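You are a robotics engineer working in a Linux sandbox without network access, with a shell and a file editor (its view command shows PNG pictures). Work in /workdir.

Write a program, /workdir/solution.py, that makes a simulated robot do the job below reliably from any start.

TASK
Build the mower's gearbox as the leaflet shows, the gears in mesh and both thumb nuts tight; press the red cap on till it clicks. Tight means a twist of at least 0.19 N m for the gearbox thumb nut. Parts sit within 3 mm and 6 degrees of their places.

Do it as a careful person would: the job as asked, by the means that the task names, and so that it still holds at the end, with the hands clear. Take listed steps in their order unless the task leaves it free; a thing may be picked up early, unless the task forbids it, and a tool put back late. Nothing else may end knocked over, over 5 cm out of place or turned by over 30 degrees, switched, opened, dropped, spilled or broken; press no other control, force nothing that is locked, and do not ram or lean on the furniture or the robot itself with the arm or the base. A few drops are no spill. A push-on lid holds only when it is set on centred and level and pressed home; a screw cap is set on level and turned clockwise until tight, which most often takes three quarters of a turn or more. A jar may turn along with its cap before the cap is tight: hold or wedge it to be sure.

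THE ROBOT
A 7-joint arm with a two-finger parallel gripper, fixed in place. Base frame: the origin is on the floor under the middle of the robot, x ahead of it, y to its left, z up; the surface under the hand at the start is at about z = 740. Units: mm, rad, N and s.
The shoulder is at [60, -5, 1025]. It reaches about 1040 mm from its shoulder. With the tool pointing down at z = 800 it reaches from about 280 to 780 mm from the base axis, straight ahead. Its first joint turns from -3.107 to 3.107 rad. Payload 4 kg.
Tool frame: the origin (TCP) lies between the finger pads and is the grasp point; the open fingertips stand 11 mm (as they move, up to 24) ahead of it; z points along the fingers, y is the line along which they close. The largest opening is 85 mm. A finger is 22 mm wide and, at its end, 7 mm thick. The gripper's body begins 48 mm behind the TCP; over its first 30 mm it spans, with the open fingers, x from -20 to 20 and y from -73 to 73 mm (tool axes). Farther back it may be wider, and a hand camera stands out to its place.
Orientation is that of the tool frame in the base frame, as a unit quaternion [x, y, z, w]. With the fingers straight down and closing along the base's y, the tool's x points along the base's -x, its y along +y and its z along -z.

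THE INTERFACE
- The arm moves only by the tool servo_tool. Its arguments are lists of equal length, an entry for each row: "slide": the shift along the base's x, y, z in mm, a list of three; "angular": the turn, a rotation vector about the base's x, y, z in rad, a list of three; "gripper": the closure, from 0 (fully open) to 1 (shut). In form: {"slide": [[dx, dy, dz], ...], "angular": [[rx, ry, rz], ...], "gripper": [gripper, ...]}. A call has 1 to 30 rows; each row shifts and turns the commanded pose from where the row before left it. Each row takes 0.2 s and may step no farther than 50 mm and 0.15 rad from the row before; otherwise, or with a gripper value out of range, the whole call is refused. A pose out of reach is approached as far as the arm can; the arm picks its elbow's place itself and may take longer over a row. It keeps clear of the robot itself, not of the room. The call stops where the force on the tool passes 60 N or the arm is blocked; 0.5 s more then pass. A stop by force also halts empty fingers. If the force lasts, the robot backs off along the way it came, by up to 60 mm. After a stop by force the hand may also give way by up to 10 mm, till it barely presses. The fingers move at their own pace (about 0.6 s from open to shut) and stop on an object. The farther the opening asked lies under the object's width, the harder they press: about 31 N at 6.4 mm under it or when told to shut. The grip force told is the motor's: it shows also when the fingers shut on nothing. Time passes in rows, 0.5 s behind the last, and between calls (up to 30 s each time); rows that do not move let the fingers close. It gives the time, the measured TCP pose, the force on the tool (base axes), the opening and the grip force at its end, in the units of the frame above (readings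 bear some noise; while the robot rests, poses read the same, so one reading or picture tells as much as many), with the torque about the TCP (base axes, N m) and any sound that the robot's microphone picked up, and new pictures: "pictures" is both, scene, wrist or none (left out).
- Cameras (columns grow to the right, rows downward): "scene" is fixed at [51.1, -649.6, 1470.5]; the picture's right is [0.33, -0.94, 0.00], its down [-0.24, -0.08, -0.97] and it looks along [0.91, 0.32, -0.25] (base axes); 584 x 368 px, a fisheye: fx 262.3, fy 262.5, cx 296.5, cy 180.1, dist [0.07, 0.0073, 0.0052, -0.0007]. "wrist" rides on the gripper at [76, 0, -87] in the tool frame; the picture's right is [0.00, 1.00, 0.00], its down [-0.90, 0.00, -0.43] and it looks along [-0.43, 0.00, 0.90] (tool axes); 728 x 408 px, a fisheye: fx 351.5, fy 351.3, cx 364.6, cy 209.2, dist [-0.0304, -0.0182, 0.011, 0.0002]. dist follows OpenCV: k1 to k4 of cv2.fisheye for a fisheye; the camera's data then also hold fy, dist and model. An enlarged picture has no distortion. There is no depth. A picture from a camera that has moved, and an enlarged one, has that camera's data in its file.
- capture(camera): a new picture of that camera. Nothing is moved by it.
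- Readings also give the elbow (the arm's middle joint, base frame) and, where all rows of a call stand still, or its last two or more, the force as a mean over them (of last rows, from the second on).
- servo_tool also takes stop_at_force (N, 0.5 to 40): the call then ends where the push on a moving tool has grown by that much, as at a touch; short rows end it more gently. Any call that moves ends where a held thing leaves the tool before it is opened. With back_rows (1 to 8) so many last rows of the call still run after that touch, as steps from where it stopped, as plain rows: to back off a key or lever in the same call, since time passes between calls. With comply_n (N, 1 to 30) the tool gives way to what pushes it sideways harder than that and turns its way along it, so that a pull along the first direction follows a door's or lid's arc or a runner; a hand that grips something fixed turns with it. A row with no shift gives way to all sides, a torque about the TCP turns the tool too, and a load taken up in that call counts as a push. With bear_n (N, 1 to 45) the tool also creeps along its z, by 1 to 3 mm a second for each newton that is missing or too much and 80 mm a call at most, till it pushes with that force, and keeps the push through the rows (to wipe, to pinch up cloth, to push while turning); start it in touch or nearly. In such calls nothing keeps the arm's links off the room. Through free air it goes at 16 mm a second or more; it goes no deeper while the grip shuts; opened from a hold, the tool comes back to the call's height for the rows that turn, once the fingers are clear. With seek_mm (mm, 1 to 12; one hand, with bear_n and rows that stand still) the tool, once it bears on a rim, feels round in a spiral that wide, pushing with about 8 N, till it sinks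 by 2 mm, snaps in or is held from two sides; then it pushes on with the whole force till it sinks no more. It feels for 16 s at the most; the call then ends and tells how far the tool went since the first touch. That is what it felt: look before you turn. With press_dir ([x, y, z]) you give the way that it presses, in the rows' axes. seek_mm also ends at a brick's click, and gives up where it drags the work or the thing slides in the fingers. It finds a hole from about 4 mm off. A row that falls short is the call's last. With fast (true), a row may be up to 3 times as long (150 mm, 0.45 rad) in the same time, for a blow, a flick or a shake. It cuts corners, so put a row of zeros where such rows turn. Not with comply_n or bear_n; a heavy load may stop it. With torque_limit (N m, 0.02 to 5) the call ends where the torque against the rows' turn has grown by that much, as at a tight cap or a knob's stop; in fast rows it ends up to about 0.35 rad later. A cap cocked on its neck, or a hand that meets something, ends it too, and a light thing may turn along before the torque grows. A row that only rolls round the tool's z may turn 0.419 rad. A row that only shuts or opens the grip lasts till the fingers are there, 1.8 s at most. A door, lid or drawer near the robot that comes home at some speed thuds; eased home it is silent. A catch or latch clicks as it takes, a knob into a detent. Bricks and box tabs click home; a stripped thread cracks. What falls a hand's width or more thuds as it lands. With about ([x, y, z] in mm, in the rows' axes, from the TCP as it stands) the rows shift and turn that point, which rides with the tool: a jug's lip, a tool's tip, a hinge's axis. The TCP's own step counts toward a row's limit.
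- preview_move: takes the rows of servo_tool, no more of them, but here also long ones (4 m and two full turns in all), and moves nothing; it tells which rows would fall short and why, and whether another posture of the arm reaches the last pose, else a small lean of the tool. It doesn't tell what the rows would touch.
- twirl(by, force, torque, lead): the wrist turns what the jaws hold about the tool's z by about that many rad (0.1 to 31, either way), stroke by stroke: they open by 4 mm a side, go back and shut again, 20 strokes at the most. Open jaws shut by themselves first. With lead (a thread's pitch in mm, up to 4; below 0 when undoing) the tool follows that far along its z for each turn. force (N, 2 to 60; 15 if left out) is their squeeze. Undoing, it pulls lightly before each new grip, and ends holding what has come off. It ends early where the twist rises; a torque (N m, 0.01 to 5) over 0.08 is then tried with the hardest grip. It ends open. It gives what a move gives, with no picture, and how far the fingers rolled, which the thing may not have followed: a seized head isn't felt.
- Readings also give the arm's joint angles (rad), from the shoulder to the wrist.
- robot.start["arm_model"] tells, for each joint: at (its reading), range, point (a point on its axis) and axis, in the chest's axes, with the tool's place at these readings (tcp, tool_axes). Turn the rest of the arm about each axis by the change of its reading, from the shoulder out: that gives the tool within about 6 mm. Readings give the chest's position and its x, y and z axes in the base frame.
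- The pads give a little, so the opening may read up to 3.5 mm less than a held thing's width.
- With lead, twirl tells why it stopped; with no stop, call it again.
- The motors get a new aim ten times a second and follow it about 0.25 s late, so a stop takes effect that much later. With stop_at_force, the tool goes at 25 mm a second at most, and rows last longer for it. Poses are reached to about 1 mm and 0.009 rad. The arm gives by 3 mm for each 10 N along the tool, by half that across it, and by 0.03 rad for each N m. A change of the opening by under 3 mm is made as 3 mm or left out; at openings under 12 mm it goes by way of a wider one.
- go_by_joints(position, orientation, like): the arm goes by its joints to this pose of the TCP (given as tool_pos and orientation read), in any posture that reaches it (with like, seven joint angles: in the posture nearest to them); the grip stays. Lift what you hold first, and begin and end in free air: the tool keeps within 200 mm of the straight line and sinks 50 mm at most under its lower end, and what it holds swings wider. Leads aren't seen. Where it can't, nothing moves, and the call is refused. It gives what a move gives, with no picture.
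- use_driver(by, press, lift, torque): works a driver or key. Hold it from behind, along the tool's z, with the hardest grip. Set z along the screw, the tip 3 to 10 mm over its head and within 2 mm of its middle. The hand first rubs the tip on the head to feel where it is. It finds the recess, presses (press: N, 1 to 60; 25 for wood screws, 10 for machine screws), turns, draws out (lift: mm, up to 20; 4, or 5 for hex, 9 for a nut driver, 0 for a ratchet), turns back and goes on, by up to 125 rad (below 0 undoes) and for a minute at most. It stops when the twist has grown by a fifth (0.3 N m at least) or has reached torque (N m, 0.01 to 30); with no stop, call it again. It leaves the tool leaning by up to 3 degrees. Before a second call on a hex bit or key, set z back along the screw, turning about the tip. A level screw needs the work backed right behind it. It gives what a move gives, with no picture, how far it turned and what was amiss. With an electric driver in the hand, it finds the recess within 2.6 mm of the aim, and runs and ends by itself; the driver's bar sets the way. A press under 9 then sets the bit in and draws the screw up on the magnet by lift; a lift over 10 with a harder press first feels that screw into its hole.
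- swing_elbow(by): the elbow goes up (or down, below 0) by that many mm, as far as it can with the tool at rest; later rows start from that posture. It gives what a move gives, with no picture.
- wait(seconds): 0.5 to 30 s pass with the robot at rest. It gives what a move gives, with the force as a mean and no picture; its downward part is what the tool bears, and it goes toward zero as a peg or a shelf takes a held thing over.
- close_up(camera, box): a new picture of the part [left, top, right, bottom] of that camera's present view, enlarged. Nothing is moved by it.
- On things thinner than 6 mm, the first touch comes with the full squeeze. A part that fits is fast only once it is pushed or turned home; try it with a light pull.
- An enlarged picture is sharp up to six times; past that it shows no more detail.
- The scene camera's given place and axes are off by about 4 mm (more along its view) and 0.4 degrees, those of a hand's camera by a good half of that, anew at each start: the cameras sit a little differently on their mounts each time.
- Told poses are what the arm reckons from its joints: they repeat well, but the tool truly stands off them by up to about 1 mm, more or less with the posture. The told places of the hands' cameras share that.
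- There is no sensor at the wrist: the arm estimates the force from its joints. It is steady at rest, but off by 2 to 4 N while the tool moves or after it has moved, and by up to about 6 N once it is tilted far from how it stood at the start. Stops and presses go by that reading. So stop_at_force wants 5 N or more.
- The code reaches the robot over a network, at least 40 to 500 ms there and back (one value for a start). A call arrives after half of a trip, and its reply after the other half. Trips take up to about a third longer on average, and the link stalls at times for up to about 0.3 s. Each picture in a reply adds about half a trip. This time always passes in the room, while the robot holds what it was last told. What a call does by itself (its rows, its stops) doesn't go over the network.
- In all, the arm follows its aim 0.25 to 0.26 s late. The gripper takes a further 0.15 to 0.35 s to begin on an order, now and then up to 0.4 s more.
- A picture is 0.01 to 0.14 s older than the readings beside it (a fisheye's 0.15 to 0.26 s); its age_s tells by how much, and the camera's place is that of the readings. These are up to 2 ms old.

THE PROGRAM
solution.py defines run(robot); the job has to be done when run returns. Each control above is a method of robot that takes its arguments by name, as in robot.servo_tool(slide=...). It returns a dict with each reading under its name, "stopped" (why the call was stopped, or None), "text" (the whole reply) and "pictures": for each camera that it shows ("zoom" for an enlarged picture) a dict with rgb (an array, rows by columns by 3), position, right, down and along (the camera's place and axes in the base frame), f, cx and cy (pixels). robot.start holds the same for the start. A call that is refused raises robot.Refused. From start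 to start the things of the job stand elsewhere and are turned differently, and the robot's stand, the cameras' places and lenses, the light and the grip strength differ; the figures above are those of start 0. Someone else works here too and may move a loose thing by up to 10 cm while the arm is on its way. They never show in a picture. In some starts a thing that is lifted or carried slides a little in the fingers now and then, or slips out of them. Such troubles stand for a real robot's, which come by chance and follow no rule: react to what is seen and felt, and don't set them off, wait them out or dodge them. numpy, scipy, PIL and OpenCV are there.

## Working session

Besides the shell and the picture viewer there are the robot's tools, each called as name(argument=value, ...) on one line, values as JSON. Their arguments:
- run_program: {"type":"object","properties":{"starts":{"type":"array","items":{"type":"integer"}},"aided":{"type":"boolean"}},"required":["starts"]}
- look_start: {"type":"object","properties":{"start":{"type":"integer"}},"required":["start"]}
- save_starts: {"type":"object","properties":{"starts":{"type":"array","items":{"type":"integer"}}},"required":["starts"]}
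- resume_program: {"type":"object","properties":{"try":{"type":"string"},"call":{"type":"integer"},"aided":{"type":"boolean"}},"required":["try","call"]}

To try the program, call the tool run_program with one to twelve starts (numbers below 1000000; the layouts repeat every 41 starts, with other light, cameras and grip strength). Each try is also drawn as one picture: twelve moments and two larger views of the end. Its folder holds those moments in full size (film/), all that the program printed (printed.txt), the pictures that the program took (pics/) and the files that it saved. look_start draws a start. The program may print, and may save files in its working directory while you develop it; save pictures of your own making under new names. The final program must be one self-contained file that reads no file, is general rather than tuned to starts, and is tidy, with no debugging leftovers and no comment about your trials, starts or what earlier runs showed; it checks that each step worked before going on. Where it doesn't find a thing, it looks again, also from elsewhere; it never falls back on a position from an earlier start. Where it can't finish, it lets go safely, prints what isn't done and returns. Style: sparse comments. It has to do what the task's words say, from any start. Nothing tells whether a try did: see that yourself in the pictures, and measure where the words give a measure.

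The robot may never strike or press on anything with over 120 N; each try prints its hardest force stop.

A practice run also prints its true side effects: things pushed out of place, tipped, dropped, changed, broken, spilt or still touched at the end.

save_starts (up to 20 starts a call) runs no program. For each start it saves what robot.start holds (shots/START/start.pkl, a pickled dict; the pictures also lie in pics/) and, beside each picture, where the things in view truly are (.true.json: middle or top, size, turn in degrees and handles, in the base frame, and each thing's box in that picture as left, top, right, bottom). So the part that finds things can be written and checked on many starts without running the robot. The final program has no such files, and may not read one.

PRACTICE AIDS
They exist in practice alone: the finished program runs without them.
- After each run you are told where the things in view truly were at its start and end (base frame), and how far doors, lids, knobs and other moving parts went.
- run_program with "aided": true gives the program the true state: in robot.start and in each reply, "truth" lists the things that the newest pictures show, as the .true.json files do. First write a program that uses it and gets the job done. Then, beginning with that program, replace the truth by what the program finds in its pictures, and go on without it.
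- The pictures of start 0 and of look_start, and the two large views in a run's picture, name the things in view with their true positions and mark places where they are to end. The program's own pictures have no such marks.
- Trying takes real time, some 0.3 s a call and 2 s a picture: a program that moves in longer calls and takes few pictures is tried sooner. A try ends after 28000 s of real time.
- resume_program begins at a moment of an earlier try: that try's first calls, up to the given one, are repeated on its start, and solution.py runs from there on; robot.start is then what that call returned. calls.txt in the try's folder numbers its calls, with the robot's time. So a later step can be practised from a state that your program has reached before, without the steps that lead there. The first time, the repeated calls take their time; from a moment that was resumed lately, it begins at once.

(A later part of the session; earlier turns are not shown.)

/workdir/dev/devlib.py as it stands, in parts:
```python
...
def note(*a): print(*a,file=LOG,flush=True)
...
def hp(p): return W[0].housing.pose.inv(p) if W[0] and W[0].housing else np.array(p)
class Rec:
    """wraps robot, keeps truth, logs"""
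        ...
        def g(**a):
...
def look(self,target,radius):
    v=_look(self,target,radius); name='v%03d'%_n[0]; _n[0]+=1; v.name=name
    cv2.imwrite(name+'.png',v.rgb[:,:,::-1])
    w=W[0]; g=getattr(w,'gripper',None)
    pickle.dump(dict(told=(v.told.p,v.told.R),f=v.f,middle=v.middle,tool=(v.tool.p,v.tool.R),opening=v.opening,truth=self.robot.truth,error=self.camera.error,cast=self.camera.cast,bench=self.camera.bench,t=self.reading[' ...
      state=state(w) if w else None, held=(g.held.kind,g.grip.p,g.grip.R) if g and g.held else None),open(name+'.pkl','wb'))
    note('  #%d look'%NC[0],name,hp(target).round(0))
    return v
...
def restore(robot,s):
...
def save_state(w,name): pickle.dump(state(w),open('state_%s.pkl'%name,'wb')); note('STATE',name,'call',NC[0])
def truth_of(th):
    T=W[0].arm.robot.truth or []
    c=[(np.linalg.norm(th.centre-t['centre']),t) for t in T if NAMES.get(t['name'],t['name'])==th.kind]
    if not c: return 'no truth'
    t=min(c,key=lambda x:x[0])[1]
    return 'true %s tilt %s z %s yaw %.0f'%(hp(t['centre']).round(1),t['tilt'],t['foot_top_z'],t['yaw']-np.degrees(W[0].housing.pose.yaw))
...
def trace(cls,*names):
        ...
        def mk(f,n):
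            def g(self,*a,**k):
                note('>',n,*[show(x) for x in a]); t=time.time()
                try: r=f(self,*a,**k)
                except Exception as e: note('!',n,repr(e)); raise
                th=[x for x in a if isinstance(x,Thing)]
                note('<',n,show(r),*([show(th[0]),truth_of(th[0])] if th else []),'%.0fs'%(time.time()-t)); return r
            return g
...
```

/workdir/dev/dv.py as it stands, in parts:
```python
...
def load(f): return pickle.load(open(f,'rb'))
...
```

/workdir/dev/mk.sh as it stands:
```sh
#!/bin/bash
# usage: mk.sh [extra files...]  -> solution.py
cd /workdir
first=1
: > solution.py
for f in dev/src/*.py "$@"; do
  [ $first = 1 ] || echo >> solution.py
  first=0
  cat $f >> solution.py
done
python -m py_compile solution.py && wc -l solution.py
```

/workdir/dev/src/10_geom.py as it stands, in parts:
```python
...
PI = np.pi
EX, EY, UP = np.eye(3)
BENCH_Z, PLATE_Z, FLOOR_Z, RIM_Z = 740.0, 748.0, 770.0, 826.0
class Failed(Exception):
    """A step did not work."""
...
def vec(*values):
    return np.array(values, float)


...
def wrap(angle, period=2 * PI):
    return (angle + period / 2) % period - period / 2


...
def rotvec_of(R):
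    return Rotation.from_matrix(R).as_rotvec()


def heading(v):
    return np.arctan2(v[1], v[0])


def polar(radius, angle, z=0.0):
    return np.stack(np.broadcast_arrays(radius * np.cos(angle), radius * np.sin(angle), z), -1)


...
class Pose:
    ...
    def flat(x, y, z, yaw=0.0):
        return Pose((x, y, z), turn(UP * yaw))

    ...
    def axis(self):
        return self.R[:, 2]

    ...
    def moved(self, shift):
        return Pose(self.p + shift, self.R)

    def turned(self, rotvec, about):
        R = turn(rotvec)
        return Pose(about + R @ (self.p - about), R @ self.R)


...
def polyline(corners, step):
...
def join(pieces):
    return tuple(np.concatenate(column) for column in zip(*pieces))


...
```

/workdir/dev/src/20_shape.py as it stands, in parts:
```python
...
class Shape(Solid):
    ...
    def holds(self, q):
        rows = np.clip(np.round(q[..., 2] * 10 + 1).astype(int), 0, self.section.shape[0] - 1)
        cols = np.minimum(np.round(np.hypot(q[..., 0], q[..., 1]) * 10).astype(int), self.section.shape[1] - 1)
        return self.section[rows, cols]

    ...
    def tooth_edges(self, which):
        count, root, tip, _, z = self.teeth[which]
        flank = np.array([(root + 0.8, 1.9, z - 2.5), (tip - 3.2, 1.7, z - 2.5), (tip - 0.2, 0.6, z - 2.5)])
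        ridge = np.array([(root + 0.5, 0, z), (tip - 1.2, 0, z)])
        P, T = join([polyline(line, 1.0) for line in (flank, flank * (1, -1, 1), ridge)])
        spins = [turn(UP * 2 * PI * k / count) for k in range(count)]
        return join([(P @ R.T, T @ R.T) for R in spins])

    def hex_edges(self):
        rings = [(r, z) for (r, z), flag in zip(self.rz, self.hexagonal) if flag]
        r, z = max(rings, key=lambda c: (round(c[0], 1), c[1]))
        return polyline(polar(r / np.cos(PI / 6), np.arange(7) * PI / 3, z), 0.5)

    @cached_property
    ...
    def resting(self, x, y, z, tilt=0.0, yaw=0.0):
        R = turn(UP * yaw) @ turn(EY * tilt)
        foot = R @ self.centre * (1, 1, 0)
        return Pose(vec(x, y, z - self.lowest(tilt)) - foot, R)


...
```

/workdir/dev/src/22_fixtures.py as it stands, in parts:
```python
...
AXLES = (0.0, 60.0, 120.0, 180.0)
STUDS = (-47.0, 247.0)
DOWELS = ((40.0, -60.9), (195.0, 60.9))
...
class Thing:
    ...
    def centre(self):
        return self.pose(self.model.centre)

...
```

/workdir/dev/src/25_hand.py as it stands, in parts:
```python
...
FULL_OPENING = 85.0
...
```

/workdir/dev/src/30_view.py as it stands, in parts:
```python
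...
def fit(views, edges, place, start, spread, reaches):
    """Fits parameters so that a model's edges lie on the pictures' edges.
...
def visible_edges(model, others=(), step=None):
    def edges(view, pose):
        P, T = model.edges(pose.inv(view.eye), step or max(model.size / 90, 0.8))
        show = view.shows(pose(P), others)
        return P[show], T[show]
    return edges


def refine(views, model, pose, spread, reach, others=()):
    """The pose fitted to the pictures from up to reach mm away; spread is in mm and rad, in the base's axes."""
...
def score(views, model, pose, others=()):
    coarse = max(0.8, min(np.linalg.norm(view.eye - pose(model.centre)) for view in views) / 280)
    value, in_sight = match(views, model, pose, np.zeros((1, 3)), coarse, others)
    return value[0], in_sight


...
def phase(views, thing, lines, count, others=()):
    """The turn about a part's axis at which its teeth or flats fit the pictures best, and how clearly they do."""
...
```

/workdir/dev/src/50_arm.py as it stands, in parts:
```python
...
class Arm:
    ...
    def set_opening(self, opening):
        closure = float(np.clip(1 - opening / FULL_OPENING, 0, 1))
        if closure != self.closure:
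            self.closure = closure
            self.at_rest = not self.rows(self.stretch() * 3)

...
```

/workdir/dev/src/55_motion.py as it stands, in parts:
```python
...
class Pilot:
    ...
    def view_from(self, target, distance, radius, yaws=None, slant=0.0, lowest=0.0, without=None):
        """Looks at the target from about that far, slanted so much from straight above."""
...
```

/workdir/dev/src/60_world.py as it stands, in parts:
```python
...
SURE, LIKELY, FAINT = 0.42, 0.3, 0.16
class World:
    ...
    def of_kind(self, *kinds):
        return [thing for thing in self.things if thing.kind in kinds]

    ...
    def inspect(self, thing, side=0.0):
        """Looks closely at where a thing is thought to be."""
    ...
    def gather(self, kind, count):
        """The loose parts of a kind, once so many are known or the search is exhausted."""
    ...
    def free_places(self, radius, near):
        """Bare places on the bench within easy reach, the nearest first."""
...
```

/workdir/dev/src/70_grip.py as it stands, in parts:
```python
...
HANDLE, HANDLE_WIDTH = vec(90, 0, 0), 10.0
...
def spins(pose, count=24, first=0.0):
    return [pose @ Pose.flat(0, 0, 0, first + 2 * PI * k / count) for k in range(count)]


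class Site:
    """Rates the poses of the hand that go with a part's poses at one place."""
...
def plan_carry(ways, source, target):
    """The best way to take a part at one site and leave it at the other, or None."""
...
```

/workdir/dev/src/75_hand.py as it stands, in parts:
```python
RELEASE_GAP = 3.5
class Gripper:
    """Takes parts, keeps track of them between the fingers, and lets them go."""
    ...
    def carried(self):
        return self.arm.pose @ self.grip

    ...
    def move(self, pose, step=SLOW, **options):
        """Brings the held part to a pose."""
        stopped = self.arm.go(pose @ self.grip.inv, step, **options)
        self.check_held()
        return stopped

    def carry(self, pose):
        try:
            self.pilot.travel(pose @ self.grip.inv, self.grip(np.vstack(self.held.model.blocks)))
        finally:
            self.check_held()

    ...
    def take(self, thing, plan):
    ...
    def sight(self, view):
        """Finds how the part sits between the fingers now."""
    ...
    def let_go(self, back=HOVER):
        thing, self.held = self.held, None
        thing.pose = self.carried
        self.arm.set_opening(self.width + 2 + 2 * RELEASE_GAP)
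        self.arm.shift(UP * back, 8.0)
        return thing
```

```bash
cd /workdir; cat > dev/src/80_build.py <<'E'
# ---------------------------------------------------------------- the build

class Seat:
    """Where a part belongs in the housing's axes, the height at which it first meets something, and how far
    the hand may lean while it fits the part."""

    def __init__(self, kind, u, v, z, mouth, lean=0.27):
        self.kind, self.place, self.mouth, self.lean = kind, vec(u, v, z), mouth, lean


SEATS = [Seat("bushing", AXLES[0], 0, 756, 770), Seat("bushing", AXLES[3], 0, 756, 770),
         Seat("dowel pin", *DOWELS[0], 812, 826, 0.75), Seat("dowel pin", *DOWELS[1], 812, 826, 0.75),
         Seat("plain shaft", AXLES[1], 0, 750, 770, 0.75), Seat("plain shaft", AXLES[2], 0, 750, 770, 0.75),
         Seat("output shaft", AXLES[3], 0, 756, 778, 0.5), Seat("input shaft", AXLES[0], 0, 756, 778, 0.75),
         Seat("short spacer", AXLES[1], 0, 770, 830), Seat("long spacer", AXLES[2], 0, 770, 830),
         Seat("double gear", AXLES[1], 0, 779, 830), Seat("double gear", AXLES[2], 0, 792, 830),
         Seat("bronze gear", AXLES[3], 0, 804.5, 836),
         Seat("long spacer", AXLES[1], 0, 803, 830), Seat("short spacer", AXLES[2], 0, 816, 830),
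         Seat("cover", 0, 0, 826, 864, 0.5),
         Seat("thumb nut", STUDS[0], 0, 831, 840, 0), Seat("thumb nut", STUDS[1], 0, 831, 840, 0),
         Seat("pulley", AXLES[0], 0, 837.5, 864), Seat("red cap", AXLES[0], 0, 856, 864)]


class Builder:
    def __init__(self, world):
        self.world, self.arm, self.pilot = world, world.arm, world.pilot
        self.gripper = Gripper(world)

    def pose_of(self, seat, spin=0.0):
        return self.world.housing.pose @ Pose.flat(*seat.place, spin)

    def choose(self, kind):
        """A loose part of the kind, just seen from close by, and that view."""
        for _ in range(6):
            known = self.world.gather(kind, 1)
            if not known:
                break
            thing = min(known, key=lambda t: (t.trust < SURE, t.tilt > 0.2, np.linalg.norm(t.centre - self.arm.pose.p)))
            view = self.world.inspect(thing)
            if thing in self.world.loose:
                return thing, view
        raise Failed(f"no {kind} was found")

    def source(self, thing, view):
        poses = spins(thing.pose)
        if thing.kind == "double gear":
            poses = spins(thing.pose, 12, phase([view], thing, thing.model.tooth_edges(1), 12)[0] + PI / 12)
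        elif thing.tilt > 0.2:
            poses = spins(thing.pose, 24, heading(thing.pose.R[2]))
        return Site(self.world, thing.kind, poses, (8, 4), thing)

    def stand_up(self, thing, source):
        """Moves a part to a free place on the bench, upright."""
        for place in self.world.free_places(thing.model.radius, thing.centre)[:1]:
            target = Site(self.world, thing.kind, spins(Pose(place)), (RELEASE_GAP,))
            plan = plan_carry(holds(thing.kind), source, target)
            if plan:
                self.gripper.take(thing, plan)
                self.gripper.carry(plan.end.moved(UP * 30))
                self.gripper.sight(self.arm.look(self.gripper.carried(thing.model.centre), thing.model.size / 2 + 15))
                self.gripper.move(plan.end.moved(UP * 8), 5.0, stop_at_force=8)
                self.gripper.move(plan.end.moved(UP * -3), 1.2, stop_at_force=6)
                self.world.loose.append(self.gripper.let_go())
                thing.pose = thing.model.resting(*thing.centre[:2], BENCH_Z)
                return
        raise Failed(f"there is no way to take the {thing.kind}")

    def fetch(self, seat):
        """Takes a part in a hold that suits its seat, by way of the bench if need be; gives its turn at the seat."""
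        for _ in range(4):
            thing, view = self.choose(seat.kind)
            source = self.source(thing, view)
            target = Site(self.world, seat.kind, spins(self.pose_of(seat)), (RELEASE_GAP,))
            ways = [hold for hold in holds(seat.kind) if abs(hold.lean) <= seat.lean and (seat.lean or not hold.x)]
            plan = plan_carry(ways, source, target)
            if plan:
                self.gripper.take(thing, plan)
                return plan.end.yaw - self.world.housing.pose.yaw
            self.stand_up(thing, source)
        raise Failed(f"the {seat.kind} could not be taken")

    def sight_housing(self, view):
        housing, held = self.world.housing, self.gripper.held
        held.pose = view.tool @ self.gripper.grip
        others = self.world.others(housing) + [held]
        pivot = held.pose.p

        def place(x):
            return housing.pose.turned(UP * x[3], pivot).moved(x[:3])

        x, support = fit([view], visible_edges(housing.model, others, 2), place, np.zeros(4), (1.5, 1.5, 0.5, 0.002), (10, 6, 4, 2, 2))
        return x, support

    def present(self, seat, spin):
        """Brings the held part over its seat and gives the seat's pose as the camera sees it from there."""
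        pose = self.pose_of(seat, spin)
        self.gripper.carry(pose.moved(UP * (max(seat.mouth + 15, RIM_Z + 6) - pose.p[2])))
        view = self.arm.look(self.gripper.carried.p - 25 * UP, 100)
        self.gripper.sight(view)
        x, support = self.sight_housing(view)
        return pose.moved(x[:3] * (1, 1, 0))
E
cat >> dev/devlib.py <<'E'
trace(Builder,'fetch','stand_up','present','sight_housing')
def resume(robot):
    robot=Rec(robot); w=restore(robot,STATE); b=Builder(w); w.gripper=b.gripper; return w,b
E
cat > dev/mkres.sh <<'E'
#!/bin/bash
# mkres.sh statefile script
cd /workdir
python -c "
import pickle,sys
s=pickle.load(open('$1','rb')); print('STATE='+repr(s)); print('resume at call',s['nc'],file=sys.stderr)" > /tmp/res.py
dev/mk.sh dev/devlib.py /tmp/res.py $2
E
chmod +x dev/mkres.sh
cat > dev/p2.py <<'E'
def run(robot):
    w,b=resume(robot); g=b.gripper; arm=w.arm
    for k,seat in enumerate(SEATS[:10]):
        note('=====',k,seat.kind)
        spin=b.fetch(seat); pose=b.present(seat,spin)
        at=lambda z: pose.moved(UP*(z-pose.p[2]))
        def st(tag,s): note('  @',tag,s,'part-seat',(g.carried.p-pose.p).round(2),'z %.1f'%g.carried.p[2],'tilt %.1f'%np.degrees(np.arccos(g.carried.axis[2])))
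        st('near',g.move(at(seat.mouth+5),5.0,stop_at_force=10))
        st('near',g.move(at(seat.mouth+4),5.0,stop_at_force=10))
        st('in',g.move(pose.moved(-6*UP),2.0,stop_at_force=12))
        st('push',g.move(g.carried.moved(-8*UP),1.0,stop_at_force=15))
        th=g.let_go(70); th.pose=pose; w.fixed.append(th)
        v=arm.look(th.centre,60)
        note('  seated',truth_of(th),'score %.2f'%score([v],th.model,th.pose,w.others(th))[0],hp(refine([v],th.model,th.pose,vec(.3,.3,4,.01,.01,.01),3,w.others(th)).p))
        save_state(w,'%02d'%(k+1))
E
dev/mkres.sh runs/013_start24/state_stock.pkl dev/p2.py
```

```text
1815 solution.pyresume at call 62
```

resume_program(try="013_start24", call=62, aided=true)

```text
start 24: the program crashed; ended at 121 s after 0 calls; force stops 0; side effects: none; picture: runs/014_start24/film.png
truly, at the start (base frame, mm): bronze bushing middle [420.0, 303.0, 751.0], turned 139.0 degrees; plain shaft middle [413.0, -369.0, 788.0], turned -82.0 degrees; dowel pin middle [214.0, -501.0, 754.0], turned 158.0 degrees; bronze bushing middle [622.0, 45.0, 751.0], turned -2.0 degrees; plain shaft middle [419.0, -412.0, 788.0], turned -82.0 degrees; dowel pin middle [306.0, -525.0, 754.0], turned -80.0 degrees; short spacer middle [582.0, -112.0, 744.0], turned -121.0 degrees; double gear middle [598.0, 239.0, 752.0], turned 60.0 degrees; long spacer middle [558.0, -10.0, 751.0], turned -57.0 degrees; long spacer middle [303.0, 45.0, 751.0], turned -163.0 degrees; double gear middle [396.0, 168.0, 752.0], turned -22.0 degrees; short spacer middle [357.0, 280.0, 744.0], turned -130.0 degrees; input shaft middle [507.0, -486.0, 794.0], turned 85.0 degrees; output shaft middle [273.0, -488.0, 780.0], turned -48.0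 degrees; bronze gear middle [256.0, -406.0, 749.0], turned -3.0 degrees; gearbox cover middle [300.0, -170.0, 752.0], turned -90.0 degrees
truly, at the end (base frame, mm): bronze bushing middle [420.0, 303.0, 751.0], turned 139.0 degrees; plain shaft middle [413.0, -369.0, 788.0], turned -82.0 degrees; dowel pin middle [214.0, -501.0, 754.0], turned 158.0 degrees; bronze bushing middle [622.0, 45.0, 751.0], turned -2.0 degrees; plain shaft middle [419.0, -412.0, 788.0], turned -82.0 degrees; dowel pin middle [306.0, -525.0, 754.0], turned -80.0 degrees; short spacer middle [582.0, -112.0, 744.0], turned -121.0 degrees; double gear middle [598.0, 239.0, 752.0], turned 60.0 degrees; long spacer middle [558.0, -10.0, 751.0], turned -57.0 degrees; long spacer middle [303.0, 45.0, 751.0], turned -163.0 degrees; double gear middle [396.0, 168.0, 752.0], turned -22.0 degrees; short spacer middle [357.0, 280.0, 744.0], turned -130.0 degrees; input shaft middle [507.0, -486.0, 794.0], turned 85.0 degrees; output shaft middle [273.0, -488.0, 780.0], turned -48.0 degrees; bronze gear middle [256.0, -406.0, 749.0], turned -3.0 degrees; gearbox cover middle [300.0, -170.0, 752.0], turned -90.0 degrees
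                                                                                                                                                                                                                                                                                                                                                                                                                                                                                                                                                                                                                                                                                                                                                                                                                                                                                                                                                                                                                                                                                                                                                                                                                                                                                                                                                                                                                                                                                                                                                                                                                                                                                                                                                                                                                                                                                                                                                                                                                                                                                                                                                                                                                                                                                                                                                                                                                                                                                                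                    ^^^^^
NameError: name 'array' is not defined. Did you forget to import 'array'?
```

```bash
cd /workdir; sed -i "s/print('STATE='+repr(s))/import base64,zlib; print('STATE=pickle.loads(zlib.decompress(base64.b64decode(%r)))'%base64.b64encode(zlib.compress(pickle.dumps(s))))/" dev/mkres.sh; dev/mkres.sh runs/013_start24/state_stock.pkl dev/p2.py
```

```text
1815 solution.pyresume at call 62
```

resume_program(try="013_start24", call=62, aided=true)

```text
start 24: the program ran to its end; ended at 604 s after 267 calls; force stops 0; side effects: none; picture: runs/015_start24/film.png
truly, at the start (base frame, mm): bronze bushing middle [420.0, 303.0, 751.0], turned 139.0 degrees; plain shaft middle [413.0, -369.0, 788.0], turned -82.0 degrees; dowel pin middle [214.0, -501.0, 754.0], turned 158.0 degrees; bronze bushing middle [622.0, 45.0, 751.0], turned -2.0 degrees; plain shaft middle [419.0, -412.0, 788.0], turned -82.0 degrees; dowel pin middle [306.0, -525.0, 754.0], turned -80.0 degrees; short spacer middle [582.0, -112.0, 744.0], turned -121.0 degrees; double gear middle [598.0, 239.0, 752.0], turned 60.0 degrees; long spacer middle [558.0, -10.0, 751.0], turned -57.0 degrees; long spacer middle [303.0, 45.0, 751.0], turned -163.0 degrees; double gear middle [396.0, 168.0, 752.0], turned -22.0 degrees; short spacer middle [357.0, 280.0, 744.0], turned -130.0 degrees; input shaft middle [507.0, -486.0, 794.0], turned 85.0 degrees; output shaft middle [273.0, -488.0, 780.0], turned -48.0 degrees; bronze gear middle [256.0, -406.0, 749.0], turned -3.0 degrees; gearbox cover middle [300.0, -170.0, 752.0], turned -90.0 degrees
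truly, at the end (base frame, mm): bronze bushing middle [470.0, -251.0, 767.0], turned 99.0 degrees; plain shaft middle [470.0, -190.0, 794.0], turned -171.0 degrees; dowel pin middle [531.0, -265.0, 829.0], turned 67.0 degrees; bronze bushing middle [470.0, -70.0, 767.0], turned 89.0 degrees; plain shaft middle [470.0, -130.0, 794.0], turned 143.0 degrees; dowel pin middle [409.0, -110.0, 829.0], turned 26.0 degrees; short spacer middle [471.0, -130.0, 775.0], turned -163.0 degrees; double gear middle [598.0, 239.0, 752.0], turned 60.0 degrees; long spacer middle [471.0, -190.0, 781.0], turned -101.0 degrees; long spacer middle [303.0, 45.0, 751.0], turned -163.0 degrees; double gear middle [396.0, 168.0, 752.0], turned -22.0 degrees; short spacer middle [357.0, 280.0, 744.0], turned -130.0 degrees; input shaft middle [470.0, -70.0, 810.0], turned -5.0 degrees; output shaft middle [470.0, -251.0, 796.0], turned -123.0 degrees; bronze gear middle [256.0, -406.0, 749.0], turned -3.0 degrees; gearbox cover middle [300.0, -170.0, 752.0], turned -90.0 degrees
```

```bash
cd /workdir; grep -v '^  #' runs/015_start24/log.txt | grep -v '^> \|gather\|STATE\|< let_go\|< fetch\|< present\|@ near' | cut -c1-200
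```

```text
===== 0 bushing
< inspect v018 <bushing [-115.5  151.9  751. ] tilt 0 trust 0.77> true [-116.4  152.2  751. ] tilt 0 z [740.0, 762.0] yaw 88 3s
< locate None <bushing [-115.3  151.7  751. ] tilt 0 trust 0.77> true [-116.4  152.2  751. ] tilt 0 z [740.0, 762.0] yaw 88 0s
< locate None <bushing [-115.2  152.   751. ] tilt 0 trust 0.77> true [-116.4  152.2  751. ] tilt 0 z [740.0, 762.0] yaw 88 0s
< take None <bushing [-115.3  151.6  750.4] tilt 0 trust 0.77> true [-116.4  152.2  751. ] tilt 0 z [740.0, 762.0] yaw 88 6s
< sight [ 0.47 -0.89 -0.4  -0.   -0.   -0.  ] 0s
< sight_housing [[-0.23  0.49  0.33 -0.  ] 0.81] 0s
  @ in stopped in row 13: the force on the tool changed by as much as was asked; the commanded pose now lies on the row's line, as far along as the tool got part-seat [ 0.56 -0.51 -0.33] z 755.7 tilt 
  @ push stopped in row 9: the force on the tool changed by as much as was asked; the commanded pose now lies on the row's line, as far along as the tool got part-seat [ 0.56 -0.71 -0.43] z 755.6 tilt
  seated true [ -1.2   0.4 767. ] tilt 0 z [756.0, 778.0] yaw 179 score 0.73 [ -0.24   0.28 755.97]
===== 1 bushing
< inspect v023 <bushing [-373.3  -51.2  751. ] tilt 0 trust 0.71> true [-374.1  -50.1  751. ] tilt 0 z [740.0, 762.0] yaw 229 3s
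< locate None <bushing [-373.1  -51.2  751. ] tilt 0 trust 0.71> true [-374.1  -50.1  751. ] tilt 0 z [740.0, 762.0] yaw 229 0s
< locate None <bushing [-373.2  -50.8  751. ] tilt 0 trust 0.71> true [-374.1  -50.1  751. ] tilt 0 z [740.0, 762.0] yaw 229 0s
< take None <bushing [-373.2  -51.2  750.6] tilt 0 trust 0.71> true [-374.1  -50.1  751. ] tilt 0 z [740.0, 762.0] yaw 229 7s
< sight [ 0.52  0.21  0.36 -0.    0.    0.  ] 0s
< sight_housing [[ 0.03 -0.27  0.16  0.  ] 0.85] 0s
  @ in stopped in row 13: the force on the tool changed by as much as was asked; the commanded pose now lies on the row's line, as far along as the tool got part-seat [ 0.23  0.95 -0.57] z 755.4 tilt 
  @ push stopped in row 9: the force on the tool changed by as much as was asked; the commanded pose now lies on the row's line, as far along as the tool got part-seat [ 0.23  0.85 -0.57] z 755.4 tilt
  seated true [179.8   0.6 767. ] tilt 0 z [756.0, 778.0] yaw 189 score 0.78 [180.23  -0.05 755.7 ]
===== 2 dowel pin
< inspect v028 <dowel pin [ 455.1 -164.4  754. ] tilt 0 trust 0.72> true [ 454. -163.  754.] tilt 0 z [740.0, 768.0] yaw 10 3s
< locate None <dowel pin [ 455.2 -164.5  754. ] tilt 0 trust 0.72> true [ 454. -163.  754.] tilt 0 z [740.0, 768.0] yaw 10 0s
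< locate None <dowel pin [ 455.2 -164.2  754. ] tilt 0 trust 0.72> true [ 454. -163.  754.] tilt 0 z [740.0, 768.0] yaw 10 0s
< take None <dowel pin [ 455.2 -164.2  754. ] tilt 0 trust 0.72> true [ 454. -163.  754.] tilt 0 z [740.0, 768.0] yaw 10 8s
< sight [ 0.11  0.13  0.01 -0.    0.01  0.  ] 0s
< sight_housing [[0.05 0.06 0.05 0.  ] 0.83] 0s
  @ in stopped in row 12: the force on the tool changed by as much as was asked; the commanded pose now lies on the row's line, as far along as the tool got part-seat [0.61 0.18 2.85] z 814.8 tilt 0.3
  @ push stopped in row 9: the force on the tool changed by as much as was asked; the commanded pose now lies on the row's line, as far along as the tool got part-seat [0.45 0.14 2.85] z 814.8 tilt 0.
  seated true [ 38.9 -60.6 829. ] tilt 0 z [815.0, 843.0] yaw 116 score 0.32 [ 39.92 -60.94 813.81]
===== 3 dowel pin
< inspect v033 <dowel pin [ 430.9 -256.3  754. ] tilt 0 trust 0.71> true [ 430.2 -255.1  754. ] tilt 0 z [740.0, 768.0] yaw 248 4s
< locate None <dowel pin [ 430.9 -256.2  754. ] tilt 0 trust 0.71> true [ 430.2 -255.1  754. ] tilt 0 z [740.0, 768.0] yaw 248 0s
< locate None <dowel pin [ 430.6 -256.2  754. ] tilt 0 trust 0.71> true [ 430.2 -255.1  754. ] tilt 0 z [740.0, 768.0] yaw 248 0s
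< take None <dowel pin [ 430.9 -256.2  753.9] tilt 0 trust 0.71> true [ 430.2 -255.1  754. ] tilt 0 z [740.0, 768.0] yaw 248 7s
< sight [ 0.42 -0.13  0.18  0.    0.   -0.  ] 0s
< sight_housing [[-0.03  0.28 -0.32  0.  ] 0.79] 0s
  @ in stopped in row 13: the force on the tool changed by as much as was asked; the commanded pose now lies on the row's line, as far along as the tool got part-seat [0.87 0.71 2.28] z 814.3 tilt 0.4
  @ push None part-seat [1.13 0.45 2.18] z 814.2 tilt 0.5
  seated true [193.7  61.6 829. ] tilt 0 z [815.0, 843.0] yaw 157 score 0.27 [194.69  61.   814.44]
===== 4 plain shaft
< inspect v038 <plain shaft [341.3 -50.1 788. ] tilt 0 trust 0.62> true [340.9 -50.2 788. ] tilt 0 z [748.0, 828.0] yaw 8 3s
< locate None <plain shaft [341.6 -50.4 788. ] tilt 0 trust 0.62> true [340.9 -50.2 788. ] tilt 0 z [748.0, 828.0] yaw 8 0s
< locate None <plain shaft [341.4 -50.3 788. ] tilt 0 trust 0.62> true [340.9 -50.2 788. ] tilt 0 z [748.0, 828.0] yaw 8 0s
< take None <plain shaft [341.6 -50.4 787.9] tilt 0 trust 0.62> true [340.9 -50.2 788. ] tilt 0 z [748.0, 828.0] yaw 8 7s
< sight [ 0.54  0.41  0.   -0.01  0.02  0.  ] 0s
< sight_housing [[ 0.36 -0.22 -0.08 -0.  ] 0.84] 0s
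  @ in stopped in row 15: the force on the tool changed by as much as was asked; the commanded pose now lies on the row's line, as far along as the tool got part-seat [-0.04  0.04  4.14] z 754.1 tilt 
  @ push stopped in row 8: the force on the tool changed by as much as was asked; the commanded pose now lies on the row's line, as far along as the tool got part-seat [0.04 0.04 4.14] z 754.1 tilt 0.
  seated true [ 58.8   0.4 794. ] tilt 0 z [754.0, 834.0] yaw 233 score 0.57 [ 60.23   0.09 749.91]
===== 5 plain shaft
< inspect v043 <plain shaft [299.  -56.5 788. ] tilt 0 trust 0.61> true [297.9 -56.2 788. ] tilt 0 z [748.0, 828.0] yaw 8 3s
< locate None <plain shaft [299.1 -56.5 788. ] tilt 0 trust 0.61> true [297.9 -56.2 788. ] tilt 0 z [748.0, 828.0] yaw 8 0s
< locate None <plain shaft [299.  -56.2 788. ] tilt 0 trust 0.61> true [297.9 -56.2 788. ] tilt 0 z [748.0, 828.0] yaw 8 0s
< take None <plain shaft [299.1 -56.5 787.7] tilt 0 trust 0.61> true [297.9 -56.2 788. ] tilt 0 z [748.0, 828.0] yaw 8 7s
< sight [ 0.17  0.59  0.49  0.    0.01 -0.  ] 0s
< sight_housing [[ 0.26 -0.14 -0.07 -0.  ] 0.89] 0s
  @ in stopped in row 15: the force on the tool changed by as much as was asked; the commanded pose now lies on the row's line, as far along as the tool got part-seat [0.21 0.03 3.82] z 753.8 tilt 0.2
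  @ push stopped in row 9: the force on the tool changed by as much as was asked; the commanded pose now lies on the row's line, as far along as the tool got part-seat [ 0.31 -0.07  3.82] z 753.8 tilt
  seated true [118.8   0.5 794. ] tilt 0 z [754.0, 834.0] yaw -82 score 0.69 [120.1    0.13 749.1 ]
===== 6 output shaft
< inspect v048 <output shaft [ 418.3 -197.3  780. ] tilt 0 trust 0.59> true [ 417.1 -196.1  780. ] tilt 0 z [740.0, 820.0] yaw 42 3s
< locate None <output shaft [ 418.1 -197.1  780. ] tilt 0 trust 0.59> true [ 417.1 -196.1  780. ] tilt 0 z [740.0, 820.0] yaw 42 0s
< locate None <output shaft [ 417.9 -197.1  780. ] tilt 0 trust 0.59> true [ 417.1 -196.1  780. ] tilt 0 z [740.0, 820.0] yaw 42 0s
< take None <output shaft [ 418.1 -197.3  779.8] tilt 0 trust 0.59> true [ 417.1 -196.1  780. ] tilt 0 z [740.0, 820.0] yaw 42 6s
< sight [ 0.69  0.    0.08 -0.    0.01  0.  ] 0s
< sight_housing [[ 0.23 -0.14  0.09 -0.  ] 0.75] 0s
  @ in stopped in row 17: the force on the tool changed by as much as was asked; the commanded pose now lies on the row's line, as far along as the tool got part-seat [ 0.41  0.03 -0.28] z 755.7 tilt 
  @ push stopped in row 9: the force on the tool changed by as much as was asked; the commanded pose now lies on the row's line, as far along as the tool got part-seat [ 0.51  0.03 -0.28] z 755.7 tilt
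  seated true [179.8   0.6 796. ] tilt 0 z [756.0, 836.0] yaw -33 score 0.67 [180.25   0.12 755.59]
===== 7 input shaft
< inspect v053 <input shaft [416.3  37.7 794. ] tilt 0 trust 0.54> true [414.8  37.9 794. ] tilt 0 z [740.0, 848.0] yaw 175 3s
< locate None <input shaft [416.1  38.  794. ] tilt 0 trust 0.54> true [414.8  37.9 794. ] tilt 0 z [740.0, 848.0] yaw 175 0s
< locate None <input shaft [416.   37.9 794. ] tilt 0 trust 0.54> true [414.8  37.9 794. ] tilt 0 z [740.0, 848.0] yaw 175 0s
< take None <input shaft [416.1  37.9 793.9] tilt 0 trust 0.54> true [414.8  37.9 794. ] tilt 0 z [740.0, 848.0] yaw 175 6s
< sight [ 0.35  0.37  0.39 -0.    0.    0.  ] 0s
< sight_housing [[ 0.15  0.11 -0.05  0.  ] 0.80] 0s
  @ in stopped in row 17: the force on the tool changed by as much as was asked; the commanded pose now lies on the row's line, as far along as the tool got part-seat [0.32 0.06 0.34] z 756.3 tilt 0.4
  @ push stopped in row 9: the force on the tool changed by as much as was asked; the commanded pose now lies on the row's line, as far along as the tool got part-seat [0.22 0.06 0.34] z 756.3 tilt 0.
  seated true [ -1.2   0.4 810. ] tilt 0 z [756.0, 864.0] yaw 85 score 0.66 [ -0.25  -0.07 756.29]
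===== 8 short spacer
< inspect v058 <short spacer [ 41.5 112.4 744.5] tilt 0 trust 0.73> true [ 40.7 112.4 744. ] tilt 0 z [740.0, 749.0] yaw -31 3s
< locate None <short spacer [ 41.4 112.3 744.5] tilt 0 trust 0.73> true [ 40.7 112.4 744. ] tilt 0 z [740.0, 749.0] yaw -31 0s
< locate None <short spacer [ 41.4 112.3 744.5] tilt 0 trust 0.73> true [ 40.7 112.4 744. ] tilt 0 z [740.0, 749.0] yaw -31 0s
< take None <short spacer [ 41.4 112.4 744.7] tilt 0 trust 0.73> true [ 40.7 112.4 744. ] tilt 0 z [740.0, 749.0] yaw -31 6s
< sight [ 0.07  0.3   0.19 -0.    0.    0.  ] 0s
< sight_housing [[-0.    0.25  0.12  0.  ] 0.96] 0s
  @ in stopped in row 5: the force on the tool changed by as much as was asked; the commanded pose now lies on the row's line, as far along as the tool got part-seat [1.3  0.41 0.51] z 770.5 tilt 0.2
  @ push stopped in row 9: the force on the tool changed by as much as was asked; the commanded pose now lies on the row's line, as far along as the tool got part-seat [1.17 0.34 0.41] z 770.4 tilt 0.
  seated true [ 58.8   1.4 775. ] tilt 0 z [770.0, 779.0] yaw -73 score 0.35 [ 59.78   0.33 769.03]
===== 9 long spacer
< inspect v063 <long spacer [-60.3  87.9 751. ] tilt 0 trust 0.81> true [-61.3  88.3 751. ] tilt 0 z [740.0, 762.0] yaw 33 3s
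< locate None <long spacer [-60.2  88.  751. ] tilt 0 trust 0.81> true [-61.3  88.3 751. ] tilt 0 z [740.0, 762.0] yaw 33 0s
< locate None <long spacer [-60.3  88.  751. ] tilt 0 trust 0.81> true [-61.3  88.3 751. ] tilt 0 z [740.0, 762.0] yaw 33 0s
< take None <long spacer [-60.2  88.2 751.4] tilt 0 trust 0.81> true [-61.3  88.3 751. ] tilt 0 z [740.0, 762.0] yaw 33 7s
< sight [ 0.76  0.63  0.42 -0.   -0.01 -0.  ] 0s
< sight_housing [[ 0.1   0.14 -0.11  0.  ] 0.87] 0s
  @ in stopped in row 6: the force on the tool changed by as much as was asked; the commanded pose now lies on the row's line, as far along as the tool got part-seat [ 0.99  0.31 -0.07] z 769.9 tilt 0
  @ push stopped in row 8: the force on the tool changed by as much as was asked; the commanded pose now lies on the row's line, as far along as the tool got part-seat [ 0.99  0.31 -0.07] z 769.9 tilt
  seated true [118.8   1.5 781. ] tilt 0 z [770.0, 792.0] yaw -11 score 0.66 [119.96   0.41 768.79]
```

```bash
cd /workdir; sed 's/ | joints allow.*//; s/joints allow.*//' runs/015_start24/log.txt | grep '^  #' | head -27 | cut -c1-260
```

```text
  #64 t126 15 rows [200.6 401.1  24.6] [ 0.1 -0.  50.8] g0.00  -> [-113.5  132.3  907.9] F [0.0, 0.0, 0.7] T [0.01, -0.01, -0.06] w 85.1 0.0 
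  #65 t128 8 rows [  0.   -0.3 -70.4] [ 0.3 -0.1  0.1] g0.00  -> [-113.9  131.9  836.8] F [0.1, 0.2, 0.9] T [-0.08, 0.01, -0.07] w 85.1 0.1 mean force: [0.23, 0.24, 0.88]
  #66 look v018 [-115.  152.  751.]
  #67 t135 3 rows [16.   1.5  0.2] [ 0.2 -8.3 -4.2] g0.00  -> [-114.9  147.8  837.6] F [0.1, 0.5, 0.3] T [-0.16, 0.04, -0.17] w 85.1 0.0 
  #68 t136 4 rows [ 0.1  0.6 -0.6] [-0.1 -0.2  0.1] g0.00  -> [-115.4  148.6  836.3] F [0.2, 0.4, 1.4] T [-0.12, 0.04, -0.1] w 85.1 0.1 mean force: [0.1, 0.33, 1.17]
  #69 t138 3 rows [0. 0. 0.] [0. 0. 0.] g0.48  -> [-115.4  148.6  836.3] F [0.2, 0.4, 1.3] T [-0.11, 0.05, -0.1] w 44.5 0.0 mean force: [0.19, 0.43, 1.33]
  #70 look v019 [-116.  152.  751.]
  #71 t140 1 rows [-0.9 -0.1 -7.3] [-0.1 -0.2 -0.2] g0.48  -> [-115.8  147.5  829.9] F [-0.4, 0.1, 2.8] T [-0.1, 0.01, 0.04] w 44.5 0.0 
  #72 t142 10 rows [  0.2  -0.5 -47.9] [-0.   0.5 -0.2] g0.48 {'stop_at_force': 8} -> [-115.6  147.3  781.4] F [0.7, -1.2, 2.0] T [0.0, 0.1, 0.0] w 44.5 0.1 
  #73 t143 wait {'seconds': 0.5} -> [-115.8  147.3  782.1] F [0.6, -1.1, 2.0] T [0.0, 0.11, -0.01] w 44.5 0.0 mean force: [0.63, -1.13, 2.0]
  #74 look v020 [-115.  152.  751.]
  #75 t145 3 rows [0. 0. 0.] [0. 0. 0.] g0.77  -> [-115.9  147.3  782.1] F [0.4, 0.0, 0.7] T [-0.12, 0.07, -0.04] w 26.9 32.7 mean force: [0.51, -0.42, 1.23]
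  #76 t147 5 rows [ 0.  0. 25.] [ 0.  0. -0.] g0.77  -> [-115.6  147.5  806.5] F [-0.8, 1.1, -0.3] T [-0.25, -0.09, -0.07] w 26.9 32.7 
  #77 t152 21 rows [-147.7 -119.7  105. ] [-0.1 -0.1 90. ] g0.77  -> [  4.4  -0.  911.3] F [1.8, 0.0, 0.8] T [0.04, 0.32, 0.0] w 26.9 32.9 
  #78 t153 swing_elbow {'by': 150} -> [  4.   -0.2 911.2] F [0.4, -1.6, 0.8] T [0.18, 0.02, -0.07] w 26.9 32.6 out of reach, approached as far as the arm can: row 1
  #79 t155 7 rows [  0.2  -0.3 -36.5] [ 0.4 -0.   0.1] g0.77  -> [  4.6  -0.2 874.5] F [-0.2, 0.5, 0.8] T [-0.19, -0.05, -0.04] w 26.9 33.2 mean force: [0.25, 0.29, 0.61]
  #80 look v021 [  0.  -0. 807.]
  #81 t158 12 rows [  0.9   0.2 -57.3] [-0.1  0.3  0.1] g0.77 {'stop_at_force': 10} -> [  4.2   0.9 816.7] F [1.3, 0.7, 0.8] T [-0.12, 0.25, 0.02] w 26.9 33.0 
  #82 t159 1 rows [-0.2 -0.2 -0.5] [ 0.  -0.1 -0.2] g0.77 {'stop_at_force': 10} -> [  4.6   1.1 816.9] F [1.0, 0.1, 0.7] T [-0.08, 0.32, -0.07] w 26.9 33.3 
  #83 t163 13 rows [ -0.4   0.2 -24.7] [ 0.  -0.1  0.2] g0.77 {'stop_at_force': 12} -> [  4.9   1.2 797.9] F [-0.2, -0.4, 1.3] T [0.03, 0.03, 0.01] w 26.9 32.7 
  #84 t165 9 rows [ 0.  0. -8.] [-0.  0.  0.] g0.77 {'stop_at_force': 15} -> [  5.1   1.2 797.8] F [0.7, -0.3, 2.3] T [-0.08, 0.12, 0.0] w 26.9 32.5 
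  #85 t167 3 rows [0. 0. 0.] [0. 0. 0.] g0.58  -> [  5.    1.3 797.9] F [0.8, -0.1, 2.0] T [-0.09, 0.11, 0.0] w 36.0 0.1 mean force: [0.83, -0.13, 2.01]
  #86 t169 9 rows [ 0.  0. 70.] [0. 0. 0.] g0.58  -> [  4.9   0.9 868. ] F [-0.3, -1.6, 0.5] T [0.12, 0.02, -0.07] w 36.0 0.0 
  #87 t170 wait {'seconds': 0.5} -> [  4.9   0.8 867.7] F [-0.3, -1.6, 0.4] T [0.12, 0.0, -0.07] w 36.0 0.2 mean force: [-0.24, -1.57, 0.41]
  #88 look v022 [ -0.  -0. 767.]
  #89 t172 3 rows [0. 0. 0.] [0. 0. 0.] g0.00  -> [  4.9   0.8 867.7] F [-0.3, -1.6, 0.4] T [0.11, 0.0, -0.08] w 85.1 0.0 mean force: [-0.27, -1.6, 0.44]
  #90 t178 22 rows [-66.4 365.3 -30.2] [ -9.3   5.4 -49.6] g0.00  -> [-360.   -66.5  837.9] F [-0.6, 0.4, 0.9] T [-0.11, -0.04, -0.07] w 85.1 0.1 
```

```bash
cd /workdir; python - <<'E'
p='dev/src/80_build.py'; s=open(p).read()
s=s.replace("812, 826","815, 826").replace("750, 770","754, 770").replace(", 830)",", 834)")
s=s.replace('''    def source(self, thing, view):
        poses = spins(thing.pose)
        if thing.kind''','''    def source(self, thing, view, poses=None):
        if poses:
            pass
        elif thing.kind''')
s=s.replace('''            poses = spins(thing.pose, 24, heading(thing.pose.R[2]))
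''','''            poses = spins(thing.pose, 24, heading(thing.pose.R[2]))
        else:
            poses = spins(thing.pose)
''')
s=s.replace('''    def sight_housing(''','''    def fetch_cover(self, seat):
        cover, _ = self.choose("cover")
        ways, plans = [hold for hold in holds("cover") if abs(hold.lean) <= seat.lean], []
        for side in (PI / 2, -PI / 2):
            handle = Pose.flat(*HANDLE, side)
            plans.append(plan_carry(ways, Site(self.world, "cover", [cover.pose @ handle], (10, 5), cover),
                                    Site(self.world, "cover", [self.pose_of(seat) @ handle], (RELEASE_GAP,))))
        if not any(plans):
            raise Failed("there is no way to take the cover")
        self.gripper.take(cover, min(filter(None, plans), key=lambda plan: plan.cost))
        return 0.0

    def angle_of(self, thing, lines, count):
        """The turn of a fitted part's teeth or flats, in the housing's axes."""
        top = thing.pose(UP * lines[0][:, 2].max())
        self.arm.set_opening(FULL_OPENING)
        view = self.pilot.view_from(top, 160, 32, slant=0.3)
        others = self.world.others(thing)
        seen = Thing(thing.kind, refine([view], thing.model, thing.pose, vec(1, 1, 0.5, 0.003, 0.003, 1e-4), 1.5, others))
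        angle, clear = phase([view], seen, lines, count, others)
        return angle + thing.pose.yaw - self.world.housing.pose.yaw, clear

    def sight_housing(''')
s=s.replace('''        return pose.moved(x[:3] * (1, 1, 0))''','''        return pose.moved(x[:3] * (1, 1, 0)), view''')
open(p,'w').write(s)
p='dev/src/20_shape.py'; s=open(p).read()
s=s.replace('''        return polyline(polar(r / np.cos(PI / 6), np.arange(7) * PI / 3, z), 0.5)
''','''        corners = polar(r / np.cos(PI / 6), np.arange(7) * PI / 3, z)
        return join([polyline(corners, 0.5)] + [polyline(np.array([c, c - 6 * UP]), 1.0) for c in corners[:6]])
''')
open(p,'w').write(s)
E
cat >> dev/devlib.py <<'E'
trace(Builder,'fetch_cover')
E
cat > dev/p3.py <<'E'
def run(robot):
    w,b=resume(robot); g=b.gripper; arm=w.arm; D=np.degrees
    for t in w.fixed:
        if t.kind=='plain shaft': t.pose.p[2]=754
        if t.kind=='dowel pin': t.pose.p[2]=815
    for k,seat in list(enumerate(SEATS))[10:16]:
        note('=====',k,seat.kind)
        if 'gear' in seat.kind:
            mate=[t for t in w.fixed if t.model.teeth][-1]
            a,c=b.angle_of(mate,mate.model.tooth_edges(-1),12); note('  mate',D(a)%30,c,truth_of(mate))
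            mesh=PI/28-wrap(a,PI/6)*12/28
        if seat.kind=='bronze gear':
            o=w.of_kind('output shaft')[0]; h,c=b.angle_of(o,o.model.hex_edges(),6); note('  hex',D(h)%60,c,truth_of(o))
        spin=b.fetch(seat) if seat.kind!='cover' else b.fetch_cover(seat)
        pose,v=b.present(seat,spin)
        at=lambda z: pose.moved(UP*(z-pose.p[2]))
        def st(tag,s): note('  @',tag,(s or '')[:20],'part-seat',(g.carried.p-pose.p).round(2),'z %.1f'%g.carried.p[2],'rot',D(rotvec_of(g.carried.R@pose.R.T)))
        if 'gear' in seat.kind:
            th=g.held; th.pose=v.tool@g.grip
            t,c=phase([v],th,th.model.tooth_edges(0),28); note('  wheel',D(t+th.pose.yaw-w.housing.pose.yaw)%(360/28),c,truth_of(th))
            if seat.kind=='bronze gear':
                hh,c=phase([v],th,th.model.hex_edges(),6); note('  bore',D(hh+th.pose.yaw-w.housing.pose.yaw)%60,c)
                d=wrap(h-hh-spin,PI/3)
            else: d=wrap(mesh-t-spin,PI/14)
            spin+=d; pose=pose@Pose.flat(0,0,0,d)
        st('near',g.move(at(seat.mouth+4),5.0,stop_at_force=10))
        if seat.kind=='bronze gear':
            st('hex',g.move(at(818),2.0,stop_at_force=10))
            pose=pose@Pose.flat(0,0,0,wrap(mesh-t-spin,PI/14))
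            st('turn',g.move(at(818),2.0,stop_at_force=10))
        if seat.kind=='cover':
            st('near',g.move(at(847),2.0,stop_at_force=10))
            st('near',g.move(at(846),2.0,stop_at_force=10))
        st('in',g.move(pose.moved(-6*UP),2.0,stop_at_force=12))
        st('push',g.move(g.carried.moved(-8*UP),1.0,stop_at_force=15))
        th=g.let_go(70); th.pose=pose; w.fixed.append(th)
        v=arm.look(th.centre,60 if k<15 else 150)
        note('  seated',truth_of(th),'score %.2f'%score([v],th.model,th.pose,w.others(th))[0],hp(refine([v],th.model,th.pose,vec(.3,.3,4,.01,.01,.01),3,w.others(th)).p))
        save_state(w,'%02d'%(k+1))
E
tail -2 runs/015_start24/calls.txt; dev/mkres.sh runs/015_start24/state_10.pkl dev/p3.py
```

```text
328 604.1 s wait
329 604.3 s close_up
1866 solution.pyresume at call 329
```

resume_program(try="015_start24", call=329, aided=true)

```text
start 24: the program crashed; ended at 890 s after 160 calls; force stops 0; side effects: none; picture: runs/016_start24/film.png
truly, at the start (base frame, mm): bronze bushing middle [420.0, 303.0, 751.0], turned 139.0 degrees; plain shaft middle [413.0, -369.0, 788.0], turned -82.0 degrees; dowel pin middle [214.0, -501.0, 754.0], turned 158.0 degrees; bronze bushing middle [622.0, 45.0, 751.0], turned -2.0 degrees; plain shaft middle [419.0, -412.0, 788.0], turned -82.0 degrees; dowel pin middle [306.0, -525.0, 754.0], turned -80.0 degrees; short spacer middle [582.0, -112.0, 744.0], turned -121.0 degrees; double gear middle [598.0, 239.0, 752.0], turned 60.0 degrees; long spacer middle [558.0, -10.0, 751.0], turned -57.0 degrees; long spacer middle [303.0, 45.0, 751.0], turned -163.0 degrees; double gear middle [396.0, 168.0, 752.0], turned -22.0 degrees; short spacer middle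 [357.0, 280.0, 744.0], turned -130.0 degrees; input shaft middle [507.0, -486.0, 794.0], turned 85.0 degrees; output shaft middle [273.0, -488.0, 780.0], turned -48.0 degrees; bronze gear middle [256.0, -406.0, 749.0], turned -3.0 degrees; gearbox cover middle [300.0, -170.0, 752.0], turned -90.0 degrees
truly, at the end (base frame, mm): bronze bushing middle [470.0, -250.0, 767.0], turned 99.0 degrees; bronze bushing middle [470.0, -70.0, 767.0], turned 89.0 degrees; dowel pin middle [409.0, -110.0, 829.0], turned 26.0 degrees; double gear middle [470.0, -190.0, 804.0], turned -74.0 degrees; long spacer middle [469.0, -131.0, 814.0], turned 91.0 degrees; double gear middle [470.0, -131.0, 791.0], turned -127.0 degrees; input shaft middle [470.0, -70.0, 810.0], turned -5.0 degrees; bronze gear middle [470.0, -250.0, 814.0], turned -71.0 degrees; gearbox cover middle [300.0, -171.0, 752.0], turned -90.0 degrees; belt pulley middle [523.0, -417.0, 749.0], turned 168.0 degrees; gearbox thumb nut middle [445.0, 36.0, 752.0], turned -155.0 degrees; gearbox thumb nut middle [555.0, 71.0, 752.0], turned 91.0 degrees; drilled block middle [404.0, -458.0, 752.0], turned -82.0 degrees; gearbox leaflet middle [755.0, -211.0, 873.0], turned -84.0 degrees
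Traceback (most recent call last):
  File "solution.py", line 1841, in run
    spin=b.fetch(seat) if seat.kind!='cover' else b.fetch_cover(seat)
                                                  ~~~~~~~~~~~~~^^^^^^
  File "solution.py", line 1812, in g
    try: r=f(self,*a,**k)
           ~^^^^^^^^^^^^^
  File "solution.py", line 1709, in fetch_cover
    self.gripper.take(cover, min(filter(None, plans), key=lambda plan: plan.cost))
    ~~~~~~~~~~~~~~~~~^^^^^^^^^^^^^^^^^^^^^^^^^^^^^^^^^^^^^^^^^^^^^^^^^^^^^^^^^^^^^
  File "solution.py", line 1812, in g
    try: r=f(self,*a,**k)
           ~^^^^^^^^^^^^^
  File "solution.py", line 1587, in take
    raise Lost(f"the fingers did not close on the {thing.kind} as they should")
<run_path>.Lost: the fingers did not close on the cover as they should
```

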